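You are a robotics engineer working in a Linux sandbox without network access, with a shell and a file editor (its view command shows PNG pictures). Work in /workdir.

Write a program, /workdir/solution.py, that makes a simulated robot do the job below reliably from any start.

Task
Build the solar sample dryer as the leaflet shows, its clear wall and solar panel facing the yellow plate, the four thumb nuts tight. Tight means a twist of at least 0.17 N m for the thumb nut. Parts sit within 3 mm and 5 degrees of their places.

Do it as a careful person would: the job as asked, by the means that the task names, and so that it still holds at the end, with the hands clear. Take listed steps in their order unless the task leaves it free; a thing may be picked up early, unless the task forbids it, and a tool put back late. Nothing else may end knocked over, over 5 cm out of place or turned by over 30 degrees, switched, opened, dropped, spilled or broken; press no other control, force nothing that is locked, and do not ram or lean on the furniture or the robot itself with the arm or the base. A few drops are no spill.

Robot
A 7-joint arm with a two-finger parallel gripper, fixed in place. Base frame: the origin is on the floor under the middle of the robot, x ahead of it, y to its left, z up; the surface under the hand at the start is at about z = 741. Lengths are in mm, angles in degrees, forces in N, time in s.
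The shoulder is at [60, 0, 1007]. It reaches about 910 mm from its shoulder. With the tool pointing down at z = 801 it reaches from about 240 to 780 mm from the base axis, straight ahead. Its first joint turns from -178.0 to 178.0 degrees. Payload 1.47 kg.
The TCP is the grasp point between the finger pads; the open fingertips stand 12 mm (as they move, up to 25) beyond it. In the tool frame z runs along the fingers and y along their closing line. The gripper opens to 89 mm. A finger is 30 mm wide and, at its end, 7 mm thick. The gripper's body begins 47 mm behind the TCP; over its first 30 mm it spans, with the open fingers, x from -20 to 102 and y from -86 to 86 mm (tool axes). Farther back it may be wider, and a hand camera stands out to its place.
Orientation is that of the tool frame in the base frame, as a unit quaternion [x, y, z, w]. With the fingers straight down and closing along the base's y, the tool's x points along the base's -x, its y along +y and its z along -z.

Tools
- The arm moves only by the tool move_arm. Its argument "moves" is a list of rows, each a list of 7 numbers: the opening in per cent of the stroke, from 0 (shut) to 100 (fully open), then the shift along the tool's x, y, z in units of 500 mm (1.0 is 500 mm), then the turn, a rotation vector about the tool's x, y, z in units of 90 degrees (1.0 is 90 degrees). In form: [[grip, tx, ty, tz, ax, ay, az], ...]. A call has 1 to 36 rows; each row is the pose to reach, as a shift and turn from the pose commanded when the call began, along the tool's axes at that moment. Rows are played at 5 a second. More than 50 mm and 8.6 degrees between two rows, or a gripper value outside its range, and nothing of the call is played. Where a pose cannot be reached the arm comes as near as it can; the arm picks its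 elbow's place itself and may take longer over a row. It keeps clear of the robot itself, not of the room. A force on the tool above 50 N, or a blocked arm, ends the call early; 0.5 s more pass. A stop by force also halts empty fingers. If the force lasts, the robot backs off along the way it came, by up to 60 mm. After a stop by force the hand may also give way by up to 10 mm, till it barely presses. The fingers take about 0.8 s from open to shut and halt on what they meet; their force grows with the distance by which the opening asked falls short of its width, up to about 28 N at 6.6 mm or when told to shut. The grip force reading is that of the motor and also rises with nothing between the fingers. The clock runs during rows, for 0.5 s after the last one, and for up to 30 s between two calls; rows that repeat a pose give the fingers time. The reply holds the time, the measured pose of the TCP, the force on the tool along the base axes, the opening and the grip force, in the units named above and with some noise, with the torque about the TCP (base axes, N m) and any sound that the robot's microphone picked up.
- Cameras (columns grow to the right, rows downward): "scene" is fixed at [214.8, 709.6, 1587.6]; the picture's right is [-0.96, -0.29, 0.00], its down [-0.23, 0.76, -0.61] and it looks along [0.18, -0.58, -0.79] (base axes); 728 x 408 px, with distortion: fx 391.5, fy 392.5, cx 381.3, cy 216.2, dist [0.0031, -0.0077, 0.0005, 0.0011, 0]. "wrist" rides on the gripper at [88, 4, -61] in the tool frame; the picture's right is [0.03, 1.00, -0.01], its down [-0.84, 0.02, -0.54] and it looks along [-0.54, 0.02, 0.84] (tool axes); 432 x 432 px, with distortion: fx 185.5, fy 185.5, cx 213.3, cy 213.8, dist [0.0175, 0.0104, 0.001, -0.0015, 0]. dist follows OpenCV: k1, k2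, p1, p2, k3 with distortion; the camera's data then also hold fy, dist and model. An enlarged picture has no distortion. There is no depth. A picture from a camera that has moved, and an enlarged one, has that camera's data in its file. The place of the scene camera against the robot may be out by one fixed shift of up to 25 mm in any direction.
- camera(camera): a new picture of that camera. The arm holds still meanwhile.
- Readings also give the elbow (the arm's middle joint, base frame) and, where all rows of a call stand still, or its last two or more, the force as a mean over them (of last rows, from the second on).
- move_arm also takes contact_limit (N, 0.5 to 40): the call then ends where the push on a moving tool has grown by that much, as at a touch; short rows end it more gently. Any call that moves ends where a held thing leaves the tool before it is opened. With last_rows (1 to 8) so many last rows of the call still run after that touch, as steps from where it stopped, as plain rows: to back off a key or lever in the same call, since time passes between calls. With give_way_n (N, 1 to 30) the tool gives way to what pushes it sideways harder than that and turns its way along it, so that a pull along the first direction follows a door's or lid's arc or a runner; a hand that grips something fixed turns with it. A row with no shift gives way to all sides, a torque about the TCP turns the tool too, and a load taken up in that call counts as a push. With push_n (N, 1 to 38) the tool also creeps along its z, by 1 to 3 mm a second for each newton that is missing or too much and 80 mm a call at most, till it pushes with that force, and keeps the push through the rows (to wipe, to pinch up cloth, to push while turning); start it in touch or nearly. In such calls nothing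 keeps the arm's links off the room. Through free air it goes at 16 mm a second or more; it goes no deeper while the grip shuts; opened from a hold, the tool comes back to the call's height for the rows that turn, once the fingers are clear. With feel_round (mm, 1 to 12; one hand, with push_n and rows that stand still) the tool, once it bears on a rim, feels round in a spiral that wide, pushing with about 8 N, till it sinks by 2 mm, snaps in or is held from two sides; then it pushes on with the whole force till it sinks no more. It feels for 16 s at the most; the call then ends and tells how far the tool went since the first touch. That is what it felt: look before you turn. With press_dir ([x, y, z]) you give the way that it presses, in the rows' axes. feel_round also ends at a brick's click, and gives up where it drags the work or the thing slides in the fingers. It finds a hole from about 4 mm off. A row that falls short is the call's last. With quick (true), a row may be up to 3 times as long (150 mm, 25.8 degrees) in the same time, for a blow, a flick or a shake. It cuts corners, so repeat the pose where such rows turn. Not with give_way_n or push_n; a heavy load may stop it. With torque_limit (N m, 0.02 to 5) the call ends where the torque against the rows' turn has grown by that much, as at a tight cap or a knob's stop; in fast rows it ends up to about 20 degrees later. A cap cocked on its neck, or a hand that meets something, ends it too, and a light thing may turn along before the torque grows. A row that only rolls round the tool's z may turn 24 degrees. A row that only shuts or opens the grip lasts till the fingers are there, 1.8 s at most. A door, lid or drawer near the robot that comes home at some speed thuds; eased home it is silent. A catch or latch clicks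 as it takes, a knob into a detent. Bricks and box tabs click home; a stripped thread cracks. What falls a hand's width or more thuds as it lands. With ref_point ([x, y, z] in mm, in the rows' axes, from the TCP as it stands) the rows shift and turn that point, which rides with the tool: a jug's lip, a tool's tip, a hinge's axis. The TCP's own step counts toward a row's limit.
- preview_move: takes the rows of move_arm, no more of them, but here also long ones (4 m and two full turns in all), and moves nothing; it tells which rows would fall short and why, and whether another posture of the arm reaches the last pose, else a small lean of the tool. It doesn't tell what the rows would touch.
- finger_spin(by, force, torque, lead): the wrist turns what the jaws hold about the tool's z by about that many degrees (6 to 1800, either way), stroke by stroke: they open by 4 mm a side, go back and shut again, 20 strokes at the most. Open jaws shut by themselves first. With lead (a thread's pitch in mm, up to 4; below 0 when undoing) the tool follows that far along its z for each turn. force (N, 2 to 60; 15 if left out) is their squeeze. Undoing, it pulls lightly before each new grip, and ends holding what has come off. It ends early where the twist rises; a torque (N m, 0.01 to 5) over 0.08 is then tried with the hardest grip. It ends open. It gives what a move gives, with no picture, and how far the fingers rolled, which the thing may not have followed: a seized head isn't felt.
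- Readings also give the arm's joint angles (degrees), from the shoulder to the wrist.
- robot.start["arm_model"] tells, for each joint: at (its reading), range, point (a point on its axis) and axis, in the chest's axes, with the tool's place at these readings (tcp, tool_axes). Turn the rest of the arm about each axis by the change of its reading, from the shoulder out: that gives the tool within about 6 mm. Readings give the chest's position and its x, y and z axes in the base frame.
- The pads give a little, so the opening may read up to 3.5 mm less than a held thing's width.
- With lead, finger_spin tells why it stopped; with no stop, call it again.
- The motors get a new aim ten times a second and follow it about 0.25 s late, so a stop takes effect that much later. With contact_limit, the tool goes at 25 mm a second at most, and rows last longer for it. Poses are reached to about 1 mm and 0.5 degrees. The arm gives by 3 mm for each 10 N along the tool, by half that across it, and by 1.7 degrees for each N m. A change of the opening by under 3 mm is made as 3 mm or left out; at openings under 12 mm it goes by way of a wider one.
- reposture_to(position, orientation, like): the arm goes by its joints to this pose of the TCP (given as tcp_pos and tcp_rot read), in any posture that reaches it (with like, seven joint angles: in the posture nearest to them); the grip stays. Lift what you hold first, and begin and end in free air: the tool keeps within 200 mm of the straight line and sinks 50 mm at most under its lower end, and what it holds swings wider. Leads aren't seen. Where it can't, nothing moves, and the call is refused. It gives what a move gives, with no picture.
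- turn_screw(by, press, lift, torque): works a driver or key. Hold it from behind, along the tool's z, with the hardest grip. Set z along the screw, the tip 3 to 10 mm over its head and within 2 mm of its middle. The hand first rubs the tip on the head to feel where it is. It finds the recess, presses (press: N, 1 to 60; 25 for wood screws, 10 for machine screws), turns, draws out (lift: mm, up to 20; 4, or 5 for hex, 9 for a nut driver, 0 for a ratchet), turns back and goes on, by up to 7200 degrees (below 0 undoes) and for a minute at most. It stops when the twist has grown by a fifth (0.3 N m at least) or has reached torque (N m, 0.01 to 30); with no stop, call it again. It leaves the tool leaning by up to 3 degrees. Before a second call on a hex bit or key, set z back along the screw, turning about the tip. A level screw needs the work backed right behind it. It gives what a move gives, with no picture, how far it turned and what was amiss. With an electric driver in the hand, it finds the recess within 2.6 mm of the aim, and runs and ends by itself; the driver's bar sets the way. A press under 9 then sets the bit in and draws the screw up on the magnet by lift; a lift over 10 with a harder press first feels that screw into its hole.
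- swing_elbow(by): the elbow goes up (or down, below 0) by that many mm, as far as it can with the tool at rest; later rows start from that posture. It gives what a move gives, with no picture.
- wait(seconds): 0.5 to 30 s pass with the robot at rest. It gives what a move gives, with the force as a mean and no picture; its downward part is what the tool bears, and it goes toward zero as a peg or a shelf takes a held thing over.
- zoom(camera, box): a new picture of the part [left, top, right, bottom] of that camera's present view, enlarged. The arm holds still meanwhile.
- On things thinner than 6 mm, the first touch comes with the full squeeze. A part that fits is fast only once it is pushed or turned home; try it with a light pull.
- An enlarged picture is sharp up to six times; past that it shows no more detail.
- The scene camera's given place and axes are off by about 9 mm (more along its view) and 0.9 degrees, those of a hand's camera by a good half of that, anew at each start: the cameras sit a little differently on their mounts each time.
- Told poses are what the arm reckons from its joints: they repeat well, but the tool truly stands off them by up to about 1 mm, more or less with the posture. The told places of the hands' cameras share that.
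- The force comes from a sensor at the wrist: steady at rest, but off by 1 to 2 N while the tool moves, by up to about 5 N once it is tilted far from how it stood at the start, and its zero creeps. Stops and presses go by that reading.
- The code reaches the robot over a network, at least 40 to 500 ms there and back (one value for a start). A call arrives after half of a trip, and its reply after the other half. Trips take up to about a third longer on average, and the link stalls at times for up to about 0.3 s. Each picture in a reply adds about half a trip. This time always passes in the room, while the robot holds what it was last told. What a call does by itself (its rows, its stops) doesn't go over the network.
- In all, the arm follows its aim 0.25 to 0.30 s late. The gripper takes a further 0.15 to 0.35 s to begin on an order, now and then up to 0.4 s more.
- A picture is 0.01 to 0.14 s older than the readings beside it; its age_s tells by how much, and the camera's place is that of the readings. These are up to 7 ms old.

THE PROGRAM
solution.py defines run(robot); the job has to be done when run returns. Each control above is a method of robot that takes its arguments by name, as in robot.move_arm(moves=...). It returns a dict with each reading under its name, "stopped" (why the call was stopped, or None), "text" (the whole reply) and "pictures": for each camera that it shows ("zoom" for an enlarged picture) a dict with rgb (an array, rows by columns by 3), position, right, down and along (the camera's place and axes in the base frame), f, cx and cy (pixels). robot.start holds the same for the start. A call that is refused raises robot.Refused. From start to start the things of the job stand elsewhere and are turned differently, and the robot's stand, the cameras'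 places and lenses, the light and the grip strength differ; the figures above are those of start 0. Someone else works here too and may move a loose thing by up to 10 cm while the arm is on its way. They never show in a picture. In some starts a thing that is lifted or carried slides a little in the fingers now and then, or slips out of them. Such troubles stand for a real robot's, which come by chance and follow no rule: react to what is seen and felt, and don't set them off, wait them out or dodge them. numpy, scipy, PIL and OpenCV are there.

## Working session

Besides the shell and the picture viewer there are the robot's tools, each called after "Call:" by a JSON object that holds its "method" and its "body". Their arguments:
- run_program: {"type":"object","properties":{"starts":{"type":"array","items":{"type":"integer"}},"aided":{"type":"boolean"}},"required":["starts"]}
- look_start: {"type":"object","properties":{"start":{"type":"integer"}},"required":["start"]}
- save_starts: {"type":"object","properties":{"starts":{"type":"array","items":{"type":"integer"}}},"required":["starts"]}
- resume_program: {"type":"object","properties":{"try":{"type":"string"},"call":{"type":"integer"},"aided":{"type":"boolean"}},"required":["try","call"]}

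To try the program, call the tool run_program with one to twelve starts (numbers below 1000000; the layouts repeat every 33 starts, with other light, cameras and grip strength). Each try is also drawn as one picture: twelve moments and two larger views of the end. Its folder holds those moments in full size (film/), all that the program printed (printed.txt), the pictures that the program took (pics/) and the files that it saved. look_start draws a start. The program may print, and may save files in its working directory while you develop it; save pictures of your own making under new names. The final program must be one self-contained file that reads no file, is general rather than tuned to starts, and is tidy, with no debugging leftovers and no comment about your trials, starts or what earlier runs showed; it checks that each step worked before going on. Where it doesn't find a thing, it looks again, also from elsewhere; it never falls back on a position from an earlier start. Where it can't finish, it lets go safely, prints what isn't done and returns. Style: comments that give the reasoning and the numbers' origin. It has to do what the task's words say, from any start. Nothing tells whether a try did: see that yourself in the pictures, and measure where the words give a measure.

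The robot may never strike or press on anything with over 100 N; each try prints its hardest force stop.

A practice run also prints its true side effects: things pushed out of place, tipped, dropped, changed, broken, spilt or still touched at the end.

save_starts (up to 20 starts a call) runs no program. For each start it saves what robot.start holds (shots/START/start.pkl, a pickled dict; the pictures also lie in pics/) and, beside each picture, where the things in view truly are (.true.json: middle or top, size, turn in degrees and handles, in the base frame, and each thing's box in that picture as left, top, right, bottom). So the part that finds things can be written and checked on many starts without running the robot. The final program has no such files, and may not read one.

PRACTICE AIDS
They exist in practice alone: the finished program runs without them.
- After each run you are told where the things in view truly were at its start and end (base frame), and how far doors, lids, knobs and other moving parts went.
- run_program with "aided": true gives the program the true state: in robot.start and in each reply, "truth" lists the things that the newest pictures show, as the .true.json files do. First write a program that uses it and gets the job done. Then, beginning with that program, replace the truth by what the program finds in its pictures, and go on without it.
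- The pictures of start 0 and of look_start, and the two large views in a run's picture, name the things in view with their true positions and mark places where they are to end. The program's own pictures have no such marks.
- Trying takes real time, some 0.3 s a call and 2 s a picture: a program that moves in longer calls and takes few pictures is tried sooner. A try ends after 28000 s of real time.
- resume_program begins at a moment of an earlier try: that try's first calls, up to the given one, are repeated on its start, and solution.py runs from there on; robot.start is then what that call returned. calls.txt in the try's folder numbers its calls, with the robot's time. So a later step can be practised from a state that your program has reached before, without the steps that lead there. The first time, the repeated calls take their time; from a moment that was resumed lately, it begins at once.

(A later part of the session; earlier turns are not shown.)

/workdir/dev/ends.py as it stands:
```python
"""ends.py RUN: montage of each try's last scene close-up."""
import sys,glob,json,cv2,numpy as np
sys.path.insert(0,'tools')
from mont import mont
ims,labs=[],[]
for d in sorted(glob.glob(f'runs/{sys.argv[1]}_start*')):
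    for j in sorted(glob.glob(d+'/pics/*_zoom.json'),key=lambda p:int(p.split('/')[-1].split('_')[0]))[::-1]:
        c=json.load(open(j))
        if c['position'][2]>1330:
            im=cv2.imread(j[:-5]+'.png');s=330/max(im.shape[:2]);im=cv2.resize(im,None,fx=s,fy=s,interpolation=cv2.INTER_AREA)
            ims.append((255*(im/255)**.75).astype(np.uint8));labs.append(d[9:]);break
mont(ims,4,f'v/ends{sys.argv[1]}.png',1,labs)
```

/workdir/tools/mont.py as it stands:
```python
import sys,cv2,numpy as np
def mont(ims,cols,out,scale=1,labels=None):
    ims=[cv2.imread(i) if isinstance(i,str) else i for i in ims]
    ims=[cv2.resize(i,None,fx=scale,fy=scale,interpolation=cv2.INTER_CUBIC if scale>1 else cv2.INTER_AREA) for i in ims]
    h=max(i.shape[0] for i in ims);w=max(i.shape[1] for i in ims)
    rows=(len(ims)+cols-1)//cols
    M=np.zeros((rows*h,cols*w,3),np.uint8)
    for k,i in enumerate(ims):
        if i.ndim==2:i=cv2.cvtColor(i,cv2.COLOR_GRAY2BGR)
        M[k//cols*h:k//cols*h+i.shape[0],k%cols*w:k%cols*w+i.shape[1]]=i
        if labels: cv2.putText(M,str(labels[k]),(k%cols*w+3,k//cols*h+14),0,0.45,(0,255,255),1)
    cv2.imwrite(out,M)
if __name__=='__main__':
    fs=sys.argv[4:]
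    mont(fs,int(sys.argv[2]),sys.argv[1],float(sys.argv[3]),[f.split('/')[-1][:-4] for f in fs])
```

View /workdir/v/ends051.png

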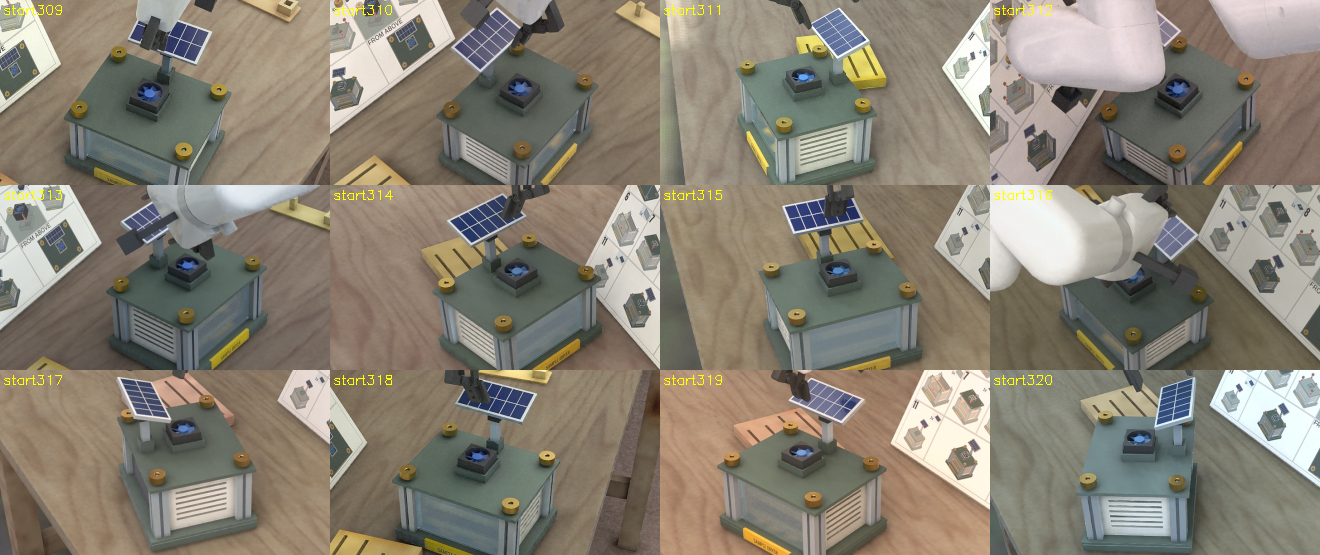

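View /workdir/runs/051_start317/film.png

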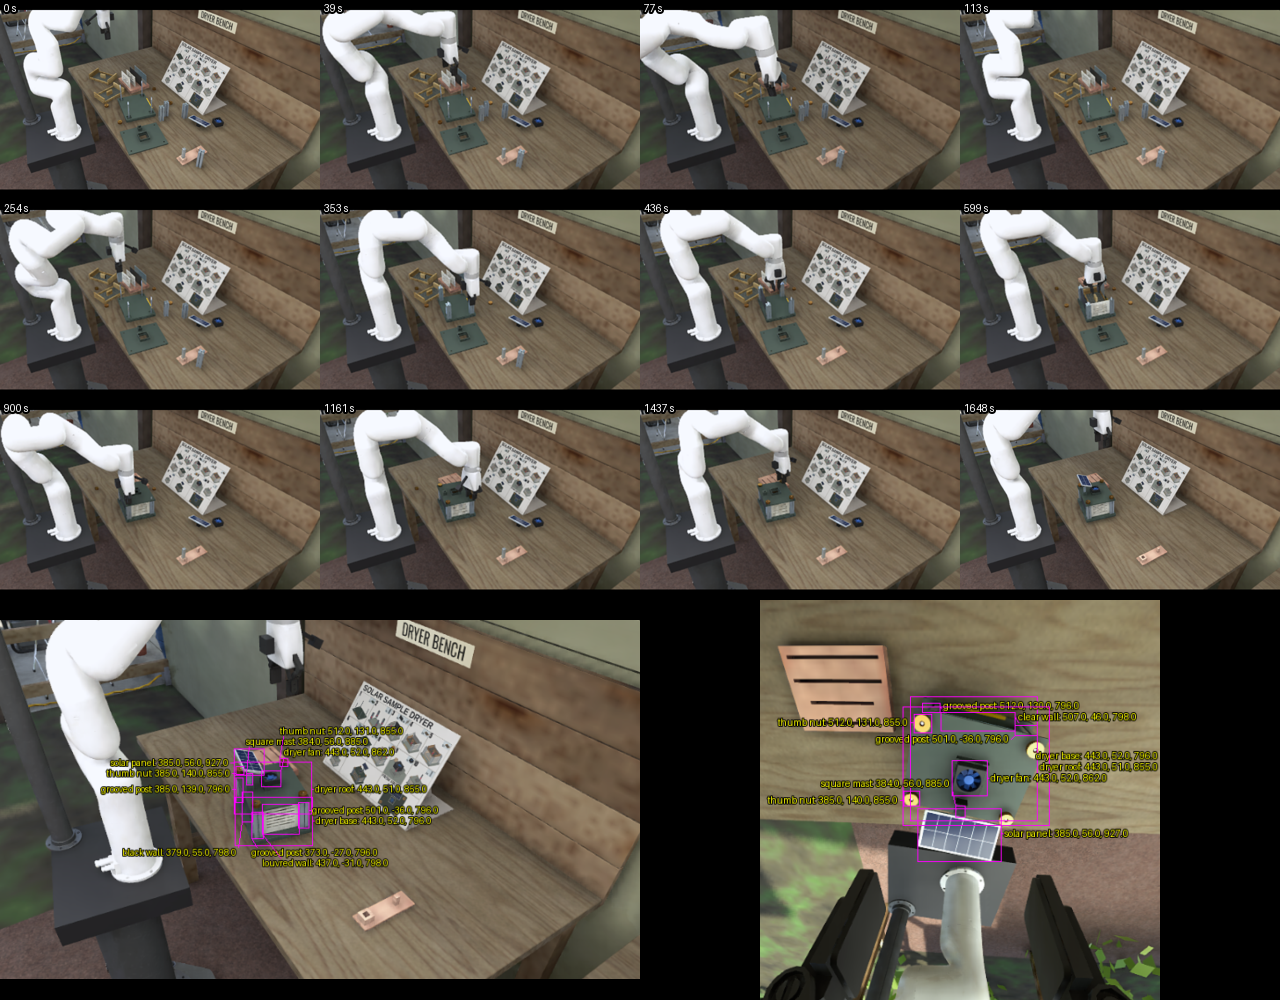

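Call:
{"method": "run_program", "body": {"starts": [321,322,323,324,325,326,327,328,329]}}

```text
start 321: the program ran to its end; ended at 1930 s after 685 calls; force stops 0; side effects: none; picture: runs/052_start321/film.png
truly, at the start (base frame, mm): dryer base middle [497.0, 359.0, 794.0], turned -69.0 degrees; grooved post middle [662.0, 382.0, 778.0], turned -160.0 degrees; grooved post middle [406.0, 264.0, 778.0], turned -49.0 degrees; grooved post middle [530.0, 205.0, 778.0], turned -101.0 degrees; grooved post middle [754.0, 182.0, 778.0], turned 170.0 degrees; louvred wall middle [358.0, 551.0, 778.0], turned -49.0 degrees; louvred wall middle [383.0, 573.0, 778.0], turned -49.0 degrees; clear wall middle [409.0, 596.0, 778.0], turned -49.0 degrees; black wall middle [435.0, 619.0, 778.0], turned -49.0 degrees; drying screen middle [230.0, 503.0, 750.0], turned 42.0 degrees; drying screen middle [190.0, 694.0, 750.0], turned 8.0 degrees; dryer roof middle [645.0, 97.0, 745.0], turned -56.0 degrees; dryer fan middle [763.0, -63.0, 746.0], turned 22.0 degrees; square mast middle [759.0, 11.0, 774.0], turned -49.0 degrees; solar panel middle [871.0, 168.0, 754.0], turned -163.0 degrees; thumb nut middle [614.0, 427.0, 739.0], turned 12.0 degrees
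truly, at the end (base frame, mm): dryer base middle [497.0, 358.0, 794.0], turned -69.0 degrees; grooved post middle [526.0, 457.0, 794.0], turned -70.0 degrees; grooved post middle [410.0, 412.0, 794.0], turned -70.0 degrees; grooved post middle [467.0, 260.0, 794.0], turned -159.0 degrees; louvred wall middle [468.0, 435.0, 795.0], turned -159.0 degrees; clear wall middle [438.0, 336.0, 795.0], turned -69.0 degrees; drying screen middle [497.0, 359.0, 772.0], turned -69.0 degrees; drying screen middle [497.0, 359.0, 808.0], turned 111.0 degrees; dryer roof middle [497.0, 359.0, 852.0], turned -69.0 degrees; dryer fan middle [497.0, 359.0, 859.0], turned 21.0 degrees; square mast middle [550.0, 379.0, 881.0], turned -69.0 degrees; solar panel middle [549.0, 378.0, 921.0], turned -69.0 degrees; thumb nut middle [584.0, 304.0, 852.0], turned 30.0 degrees; thumb nut middle [526.0, 456.0, 852.0], turned -108.0 degrees; thumb nut middle [467.0, 260.0, 852.0], turned 120.0 degrees; thumb nut middle [410.0, 412.0, 852.0], turned 45.0 degrees
Trying again, as the post slipped out.
Trying again, as the nut slipped out.
The dryer is built and its four nuts are tight.

start 322: the program ran to its end; ended at 1897 s after 612 calls; force stops 0; side effects: none; picture: runs/052_start322/film.png
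truly, at the start (base frame, mm): dryer base middle [394.0, 362.0, 803.0], turned -30.0 degrees; grooved post middle [264.0, 411.0, 787.0], turned 43.0 degrees; grooved post middle [683.0, 366.0, 787.0], turned -165.0 degrees; grooved post middle [761.0, 320.0, 787.0], turned -172.0 degrees; grooved post middle [590.0, 315.0, 787.0], turned 83.0 degrees; louvred wall middle [214.0, 531.0, 787.0], turned -37.0 degrees; louvred wall middle [235.0, 558.0, 787.0], turned -37.0 degrees; clear wall middle [276.0, 612.0, 787.0], turned 143.0 degrees; black wall middle [255.0, 585.0, 787.0], turned 143.0 degrees; drying screen middle [162.0, 376.0, 760.0], turned -38.0 degrees; drying screen middle [73.0, 699.0, 760.0], turned -135.0 degrees; dryer roof middle [533.0, 172.0, 754.0], turned -42.0 degrees; dryer fan middle [854.0, 215.0, 755.0], turned 152.0 degrees; square mast middle [715.0, 82.0, 783.0], turned -37.0 degrees; solar panel middle [636.0, 74.0, 763.0], turned -133.0 degrees; thumb nut middle [353.0, 239.0, 749.0], turned 32.0 degrees
truly, at the end (base frame, mm): dryer base middle [394.0, 361.0, 803.0], turned -30.0 degrees; grooved post middle [355.0, 454.0, 803.0], turned 61.0 degrees; grooved post middle [294.0, 348.0, 803.0], turned -120.0 degrees; grooved post middle [433.0, 268.0, 803.0], turned -121.0 degrees; louvred wall middle [324.0, 401.0, 804.0], turned -120.0 degrees; clear wall middle [364.0, 308.0, 804.0], turned -30.0 degrees; drying screen middle [394.0, 360.0, 781.0], turned -30.0 degrees; drying screen middle [394.0, 361.0, 817.0], turned 150.0 degrees; dryer roof middle [394.0, 361.0, 860.0], turned -30.0 degrees; dryer fan middle [395.0, 361.0, 867.0], turned -30.0 degrees; square mast middle [423.0, 410.0, 889.0], turned 60.0 degrees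; solar panel middle [423.0, 409.0, 929.0], turned -30.0 degrees; thumb nut middle [355.0, 455.0, 860.0], turned 144.0 degrees; thumb nut middle [293.0, 348.0, 860.0], turned 36.0 degrees; thumb nut middle [433.0, 268.0, 860.0], turned -162.0 degrees; thumb nut middle [494.0, 374.0, 860.0], turned -154.0 degrees
The dryer is built and its four nuts are tight.

start 323: the program ran to its end; ended at 1853 s after 638 calls; force stops 0; side effects: none; picture: runs/052_start323/film.png
truly, at the start (base frame, mm): dryer base middle [432.0, 253.0, 810.0], turned -38.0 degrees; grooved post middle [641.0, 78.0, 794.0], turned 38.0 degrees; grooved post middle [502.0, 423.0, 794.0], turned -109.0 degrees; grooved post middle [677.0, 304.0, 794.0], turned -150.0 degrees; grooved post middle [748.0, 82.0, 794.0], turned 138.0 degrees; louvred wall middle [292.0, 472.0, 795.0], turned -44.0 degrees; louvred wall middle [316.0, 496.0, 795.0], turned -44.0 degrees; clear wall middle [339.0, 521.0, 795.0], turned -44.0 degrees; black wall middle [363.0, 545.0, 795.0], turned -44.0 degrees; drying screen middle [256.0, 374.0, 767.0], turned -68.0 degrees; drying screen middle [2.0, 578.0, 767.0], turned -79.0 degrees; dryer roof middle [559.0, 10.0, 762.0], turned -44.0 degrees; dryer fan middle [688.0, -50.0, 763.0], turned -47.0 degrees; square mast middle [748.0, -13.0, 790.0], turned -36.0 degrees; solar panel middle [782.0, -74.0, 771.0], turned 34.0 degrees; thumb nut middle [298.0, 191.0, 756.0], turned -75.0 degrees
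truly, at the end (base frame, mm): dryer base middle [432.0, 253.0, 810.0], turned -38.0 degrees; grooved post middle [331.0, 254.0, 810.0], turned 51.0 degrees; grooved post middle [533.0, 252.0, 810.0], turned -128.0 degrees; grooved post middle [457.0, 155.0, 810.0], turned 141.0 degrees; louvred wall middle [495.0, 203.0, 812.0], turned -128.0 degrees; clear wall middle [394.0, 205.0, 812.0], turned 142.0 degrees; drying screen middle [432.0, 253.0, 788.0], turned -38.0 degrees; drying screen middle [432.0, 253.0, 824.0], turned 142.0 degrees; dryer roof middle [432.0, 253.0, 867.0], turned -38.0 degrees; dryer fan middle [433.0, 253.0, 874.0], turned -38.0 degrees; square mast middle [468.0, 298.0, 896.0], turned 52.0 degrees; solar panel middle [467.0, 297.0, 936.0], turned -38.0 degrees; thumb nut middle [406.0, 351.0, 867.0], turned 83.0 degrees; thumb nut middle [331.0, 254.0, 867.0], turned 12.0 degrees; thumb nut middle [457.0, 155.0, 867.0], turned 139.0 degrees; thumb nut middle [533.0, 252.0, 867.0], turned -41.0 degrees
Trying again, as the nut is not where it was seen.
The dryer is built and its four nuts are tight.

start 324: the program ran to its end; ended at 1984 s after 779 calls; force stops 0; side effects: none; picture: runs/052_start324/film.png
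truly, at the start (base frame, mm): dryer base middle [561.0, -5.0, 802.0], turned 175.0 degrees; grooved post middle [313.0, -91.0, 785.0], turned -61.0 degrees; grooved post middle [493.0, -262.0, 785.0], turned -7.0 degrees; grooved post middle [598.0, -302.0, 785.0], turned -145.0 degrees; grooved post middle [518.0, -161.0, 785.0], turned -91.0 degrees; louvred wall middle [525.0, 176.0, 786.0], turned -95.0 degrees; louvred wall middle [560.0, 173.0, 786.0], turned -95.0 degrees; clear wall middle [595.0, 170.0, 786.0], turned -95.0 degrees; black wall middle [629.0, 167.0, 786.0], turned -95.0 degrees; drying screen middle [369.0, 180.0, 757.0], turned 86.0 degrees; drying screen middle [490.0, 412.0, 757.0], turned 86.0 degrees; dryer roof middle [384.0, -368.0, 751.0], turned 176.0 degrees; dryer fan middle [349.0, -223.0, 752.0], turned -167.0 degrees; square mast middle [415.0, -488.0, 781.0], turned -95.0 degrees; solar panel middle [554.0, -555.0, 761.0], turned 20.0 degrees; thumb nut middle [472.0, 252.0, 746.0], turned -133.0 degrees
truly, at the end (base frame, mm): dryer base middle [561.0, -5.0, 802.0], turned 175.0 degrees; grooved post middle [484.0, 65.0, 802.0], turned -5.0 degrees; grooved post middle [638.0, -75.0, 802.0], turned -94.0 degrees; grooved post middle [473.0, -62.0, 802.0], turned -94.0 degrees; louvred wall middle [478.0, 1.0, 803.0], turned -95.0 degrees; black wall middle [556.0, -69.0, 803.0], turned 175.0 degrees; drying screen middle [561.0, -6.0, 816.0], turned -5.0 degrees; dryer roof middle [561.0, -5.0, 860.0], turned 175.0 degrees; dryer fan middle [561.0, -5.0, 867.0], turned -95.0 degrees; square mast middle [556.0, -64.0, 890.0], turned -5.0 degrees; solar panel middle [557.0, -63.0, 931.0], turned 175.0 degrees; thumb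 nut middle [484.0, 65.0, 860.0], turned 121.0 degrees; thumb nut middle [649.0, 51.0, 860.0], turned -86.0 degrees; thumb nut middle [473.0, -61.0, 860.0], turned 122.0 degrees; thumb nut middle [638.0, -75.0, 860.0], turned 13.0 degrees; leaflet middle [793.0, -141.0, 868.0], turned -93.0 degrees
Trying again, as the black wall slipped out.
Trying again, as the screen lies askew in the fingers.
Trying again, as the screen is not where it was seen.
Trying again, as the nut slipped out.
Trying again, as the nut slipped out.
Trying again, as the mast slipped out.
The dryer is built and its four nuts are tight.

start 325: the program ran to its end; ended at 1786 s after 629 calls; force stops 0; side effects: none; picture: runs/052_start325/film.png
truly, at the start (base frame, mm): dryer base middle [399.0, 370.0, 810.0], turned -40.0 degrees; grooved post middle [374.0, 200.0, 793.0], turned 40.0 degrees; grooved post middle [774.0, 265.0, 793.0], turned -36.0 degrees; grooved post middle [577.0, 341.0, 793.0], turned 107.0 degrees; grooved post middle [316.0, 287.0, 793.0], turned 71.0 degrees; louvred wall middle [240.0, 588.0, 794.0], turned -49.0 degrees; louvred wall middle [266.0, 611.0, 794.0], turned -49.0 degrees; clear wall middle [318.0, 658.0, 794.0], turned -49.0 degrees; black wall middle [292.0, 634.0, 794.0], turned -49.0 degrees; drying screen middle [142.0, 472.0, 765.0], turned 73.0 degrees; drying screen middle [-8.0, 655.0, 765.0], turned -136.0 degrees; dryer roof middle [514.0, 134.0, 760.0], turned -52.0 degrees; dryer fan middle [545.0, 419.0, 760.0], turned 87.0 degrees; square mast middle [640.0, 48.0, 789.0], turned -49.0 degrees; solar panel middle [707.0, 228.0, 769.0], turned 118.0 degrees; thumb nut middle [203.0, 342.0, 754.0], turned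 -104.0 degrees
truly, at the end (base frame, mm): dryer base middle [399.0, 370.0, 810.0], turned -40.0 degrees; grooved post middle [295.0, 375.0, 810.0], turned 50.0 degrees; grooved post middle [377.0, 471.0, 810.0], turned 51.0 degrees; louvred wall middle [336.0, 422.0, 811.0], turned -130.0 degrees; drying screen middle [399.0, 370.0, 824.0], turned 140.0 degrees; dryer roof middle [399.0, 370.0, 868.0], turned -40.0 degrees; dryer fan middle [399.0, 370.0, 875.0], turned 49.0 degrees; square mast middle [437.0, 415.0, 898.0], turned -40.0 degrees; solar panel middle [436.0, 414.0, 939.0], turned -40.0 degrees; thumb nut middle [295.0, 375.0, 868.0], turned 171.0 degrees; thumb nut middle [377.0, 472.0, 868.0], turned -101.0 degrees; thumb nut middle [421.0, 269.0, 868.0], turned 149.0 degrees; thumb nut middle [503.0, 365.0, 868.0], turned 34.0 degrees
The dryer is built and its four nuts are tight.

start 326: the program ran to its end; ended at 1785 s after 625 calls; force stops 0; side effects: none; picture: runs/052_start326/film.png
truly, at the start (base frame, mm): dryer base middle [504.0, 333.0, 803.0], turned -59.0 degrees; grooved post middle [330.0, 243.0, 787.0], turned -157.0 degrees; grooved post middle [444.0, 194.0, 787.0], turned 2.0 degrees; grooved post middle [568.0, 457.0, 787.0], turned 119.0 degrees; grooved post middle [682.0, 369.0, 787.0], turned 57.0 degrees; louvred wall middle [345.0, 560.0, 787.0], turned -53.0 degrees; louvred wall middle [372.0, 580.0, 787.0], turned -53.0 degrees; clear wall middle [426.0, 620.0, 787.0], turned 127.0 degrees; black wall middle [399.0, 600.0, 787.0], turned 127.0 degrees; drying screen middle [261.0, 431.0, 760.0], turned -179.0 degrees; drying screen middle [262.0, 757.0, 760.0], turned 174.0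 degrees; dryer roof middle [559.0, 72.0, 754.0], turned -140.0 degrees; dryer fan middle [685.0, 288.0, 755.0], turned -135.0 degrees; square mast middle [700.0, -11.0, 783.0], turned -53.0 degrees; solar panel middle [781.0, 96.0, 763.0], turned 7.0 degrees; thumb nut middle [414.0, 131.0, 748.0], turned -19.0 degrees
truly, at the end (base frame, mm): dryer base middle [504.0, 333.0, 803.0], turned -59.0 degrees; grooved post middle [411.0, 369.0, 803.0], turned -149.0 degrees; grooved post middle [494.0, 233.0, 803.0], turned 31.0 degrees; grooved post middle [515.0, 433.0, 803.0], turned 122.0 degrees; louvred wall middle [463.0, 402.0, 804.0], turned -148.0 degrees; clear wall middle [452.0, 301.0, 804.0], turned 121.0 degrees; drying screen middle [505.0, 333.0, 780.0], turned 121.0 degrees; drying screen middle [504.0, 333.0, 816.0], turned 121.0 degrees; dryer roof middle [504.0, 334.0, 859.0], turned -59.0 degrees; dryer fan middle [504.0, 334.0, 866.0], turned -149.0 degrees; square mast middle [552.0, 363.0, 888.0], turned -59.0 degrees; solar panel middle [550.0, 362.0, 928.0], turned -58.0 degrees; thumb nut middle [494.0, 233.0, 859.0], turned -14.0 degrees; thumb nut middle [410.0, 370.0, 859.0], turned 149.0 degrees; thumb nut middle [515.0, 433.0, 859.0], turned 180.0 degrees; thumb nut middle [598.0, 296.0, 859.0], turned -103.0 degrees
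The dryer is built and its four nuts are tight.

start 327: the program ran to its end; ended at 1857 s after 673 calls; force stops 0; side effects: none; picture: runs/052_start327/film.png
truly, at the start (base frame, mm): dryer base middle [328.0, 421.0, 805.0], turned -50.0 degrees; grooved post middle [496.0, 329.0, 789.0], turned 80.0 degrees; grooved post middle [613.0, 426.0, 789.0], turned 33.0 degrees; grooved post middle [579.0, 254.0, 789.0], turned -15.0 degrees; grooved post middle [461.0, 486.0, 789.0], turned 21.0 degrees; louvred wall middle [180.0, 573.0, 790.0], turned -45.0 degrees; louvred wall middle [204.0, 596.0, 790.0], turned -45.0 degrees; clear wall middle [228.0, 620.0, 790.0], turned -45.0 degrees; black wall middle [251.0, 643.0, 790.0], turned -45.0 degrees; drying screen middle [137.0, 363.0, 763.0], turned 143.0 degrees; drying screen middle [-31.0, 629.0, 763.0], turned 117.0 degrees; dryer roof middle [448.0, 123.0, 757.0], turned -58.0 degrees; dryer fan middle [529.0, -15.0, 758.0], turned -104.0 degrees; square mast middle [612.0, 57.0, 786.0], turned -45.0 degrees; solar panel middle [710.0, 60.0, 766.0], turned -58.0 degrees; thumb nut middle [308.0, 262.0, 752.0], turned 131.0 degrees
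truly, at the end (base frame, mm): dryer base middle [327.0, 421.0, 805.0], turned -50.0 degrees; grooved post middle [322.0, 521.0, 805.0], turned 40.0 degrees; grooved post middle [230.0, 443.0, 805.0], turned 41.0 degrees; grooved post middle [332.0, 322.0, 805.0], turned 40.0 degrees; louvred wall middle [276.0, 481.0, 807.0], turned -140.0 degrees; clear wall middle [281.0, 383.0, 807.0], turned -50.0 degrees; drying screen middle [328.0, 423.0, 783.0], turned 130.0 degrees; drying screen middle [327.0, 423.0, 819.0], turned 130.0 degrees; dryer roof middle [327.0, 421.0, 861.0], turned -50.0 degrees; dryer fan middle [327.0, 421.0, 868.0], turned -50.0 degrees; square mast middle [370.0, 457.0, 890.0], turned -50.0 degrees; solar panel middle [369.0, 457.0, 929.0], turned -49.0 degrees; thumb nut middle [322.0, 520.0, 861.0], turned 68.0 degrees; thumb nut middle [230.0, 442.0, 861.0], turned -79.0 degrees; thumb nut middle [332.0, 322.0, 861.0], turned 53.0 degrees; thumb nut middle [424.0, 400.0, 861.0], turned 40.0 degrees
Trying again, as the nut is not where it was seen.
Trying again, as the mast slipped out.
The dryer is built and its four nuts are tight.

start 328: the program ran to its end; ended at 2032 s after 706 calls; force stops 0; side effects: none; picture: runs/052_start328/film.png
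truly, at the start (base frame, mm): dryer base middle [526.0, 408.0, 806.0], turned -56.0 degrees; grooved post middle [668.0, 157.0, 789.0], turned -180.0 degrees; grooved post middle [584.0, -116.0, 789.0], turned 122.0 degrees; grooved post middle [657.0, 212.0, 789.0], turned -60.0 degrees; grooved post middle [795.0, 91.0, 789.0], turned 19.0 degrees; louvred wall middle [338.0, 534.0, 790.0], turned -57.0 degrees; louvred wall middle [369.0, 553.0, 790.0], turned -57.0 degrees; clear wall middle [399.0, 573.0, 790.0], turned -57.0 degrees; black wall middle [429.0, 592.0, 790.0], turned -57.0 degrees; drying screen middle [305.0, 368.0, 761.0], turned 1.0 degrees; drying screen middle [150.0, 539.0, 761.0], turned -56.0 degrees; dryer roof middle [487.0, 12.0, 755.0], turned 118.0 degrees; dryer fan middle [670.0, 287.0, 756.0], turned -28.0 degrees; square mast middle [665.0, -35.0, 785.0], turned -68.0 degrees; solar panel middle [794.0, -33.0, 764.0], turned 172.0 degrees; thumb nut middle [368.0, 248.0, 749.0], turned 140.0 degrees
truly, at the end (base frame, mm): dryer base middle [526.0, 408.0, 806.0], turned -56.0 degrees; grooved post middle [519.0, 302.0, 806.0], turned 124.0 degrees; grooved post middle [626.0, 374.0, 806.0], turned -56.0 degrees; grooved post middle [425.0, 443.0, 806.0], turned 34.0 degrees; louvred wall middle [573.0, 338.0, 808.0], turned -146.0 degrees; clear wall middle [472.0, 372.0, 808.0], turned -56.0 degrees; drying screen middle [526.0, 408.0, 783.0], turned -56.0 degrees; drying screen middle [526.0, 408.0, 821.0], turned -56.0 degrees; dryer roof middle [527.0, 409.0, 867.0], turned -56.0 degrees; dryer fan middle [527.0, 409.0, 873.0], turned 34.0 degrees; square mast middle [576.0, 442.0, 897.0], turned -56.0 degrees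; solar panel middle [575.0, 441.0, 939.0], turned -56.0 degrees; thumb nut middle [533.0, 515.0, 867.0], turned -8.0 degrees; thumb nut middle [425.0, 443.0, 867.0], turned 93.0 degrees; thumb nut middle [627.0, 374.0, 867.0], turned -156.0 degrees; thumb nut middle [519.0, 302.0, 867.0], turned 109.0 degrees
The dryer is built and its four nuts are tight.

start 329: the program ran to its end; ended at 1947 s after 637 calls; force stops 0; side effects: none; picture: runs/052_start329/film.png
truly, at the start (base frame, mm): dryer base middle [446.0, 407.0, 791.0], turned -139.0 degrees; grooved post middle [334.0, 223.0, 775.0], turned 62.0 degrees; grooved post middle [599.0, 368.0, 775.0], turned 125.0 degrees; grooved post middle [637.0, 324.0, 775.0], turned -123.0 degrees; grooved post middle [631.0, 221.0, 775.0], turned -123.0 degrees; louvred wall middle [297.0, 546.0, 776.0], turned -50.0 degrees; louvred wall middle [323.0, 568.0, 776.0], turned -50.0 degrees; clear wall middle [349.0, 590.0, 776.0], turned -50.0 degrees; black wall middle [375.0, 612.0, 776.0], turned -50.0 degrees; drying screen middle [200.0, 455.0, 748.0], turned -172.0 degrees; drying screen middle [221.0, 740.0, 748.0], turned 168.0 degrees; dryer roof middle [518.0, 57.0, 743.0], turned 140.0 degrees; dryer fan middle [730.0, 262.0, 744.0], turned 7.0 degrees; square mast middle [686.0, -2.0, 771.0], turned -50.0 degrees; solar panel middle [826.0, 101.0, 752.0], turned 25.0 degrees; thumb nut middle [272.0, 240.0, 737.0], turned 126.0 degrees
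truly, at the end (base frame, mm): dryer base middle [445.0, 406.0, 791.0], turned -139.0 degrees; grooved post middle [425.0, 308.0, 791.0], turned 41.0 degrees; grooved post middle [546.0, 413.0, 791.0], turned 131.0 degrees; grooved post middle [344.0, 401.0, 791.0], turned -139.0 degrees; louvred wall middle [385.0, 354.0, 793.0], turned -49.0 degrees; black wall middle [485.0, 361.0, 793.0], turned -139.0 degrees; drying screen middle [446.0, 408.0, 805.0], turned -139.0 degrees; dryer roof middle [445.0, 407.0, 848.0], turned -139.0 degrees; dryer fan middle [445.0, 407.0, 855.0], turned 41.0 degrees; square mast middle [483.0, 365.0, 877.0], turned -49.0 degrees; solar panel middle [482.0, 366.0, 917.0], turned -139.0 degrees; thumb nut middle [344.0, 400.0, 848.0], turned 133.0 degrees; thumb nut middle [546.0, 413.0, 848.0], turned -19.0 degrees; thumb nut middle [465.0, 505.0, 848.0], turned -46.0 degrees; thumb nut middle [425.0, 307.0, 848.0], turned -3.0 degrees
The dryer is built and its four nuts are tight.
```

```bash
cd /workdir && cmp solution.py bak/final_v4.py && echo same && python -m py_compile solution.py && echo compiles && wc -l solution.py && python dev/ends.py 052; ls -la v/ends052.png
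```

```text
same
compiles
2441 solution.py
-rw-r--r-- 1 agent agent 911411 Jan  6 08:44 v/ends052.png
```

View /workdir/v/ends052.png

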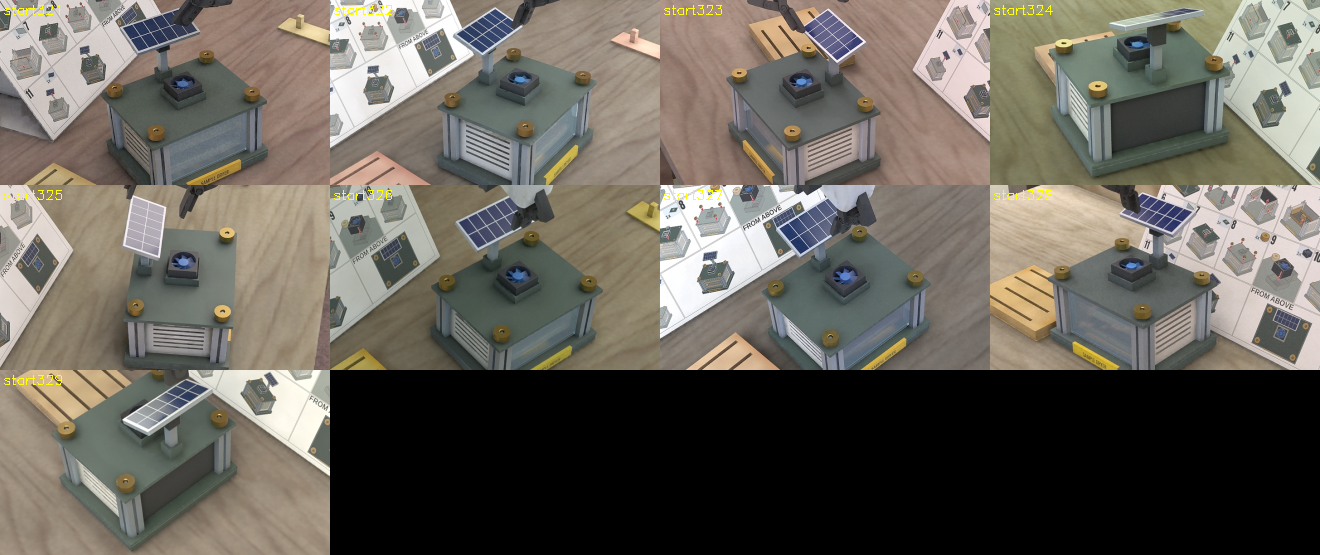

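```bash
cd /workdir && ls -t dev | head -20; cat dev/ends.py; ls; d=$(ls -d */*052* 2>/dev/null | head -3); echo $d; for x in $d; do ls $x | head -20; done
```

```text
x_slant.py
x_221.py
x_222.py
x_229.py
zl.py
ends.py
x_iter.py
last_round.py
x_flat.py
t_flat.py
x_deck2.py
x_deck.py
x_screen.py
x_hand.py
probe_hand.py
x_met.py
t_steps.py
probe_finger.py
x_plan2.py
x_scene.py
"""ends.py RUN: montage of each try's last scene close-up."""
import sys,glob,json,cv2,numpy as np
sys.path.insert(0,'tools')
from mont import mont
ims,labs=[],[]
for d in sorted(glob.glob(f'runs/{sys.argv[1]}_start*')):
    for j in sorted(glob.glob(d+'/pics/*_zoom.json'),key=lambda p:int(p.split('/')[-1].split('_')[0]))[::-1]:
        c=json.load(open(j))
        if c['position'][2]>1330:
            im=cv2.imread(j[:-5]+'.png');s=330/max(im.shape[:2]);im=cv2.resize(im,None,fx=s,fy=s,interpolation=cv2.INTER_AREA)
            ims.append((255*(im/255)**.75).astype(np.uint8));labs.append(d[9:]);break
mont(ims,4,f'v/ends{sys.argv[1]}.png',1,labs)
__pycache__
bak
data
dev
pics
runs
shots
solution.py
src
start0
tools
v
runs/052_start321 runs/052_start322 runs/052_start323
calls.txt
film
film.png
pics
printed.txt
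solution.py
calls.txt
film
film.png
pics
printed.txt
solution.py
calls.txt
film
film.png
pics
printed.txt
solution.py
```

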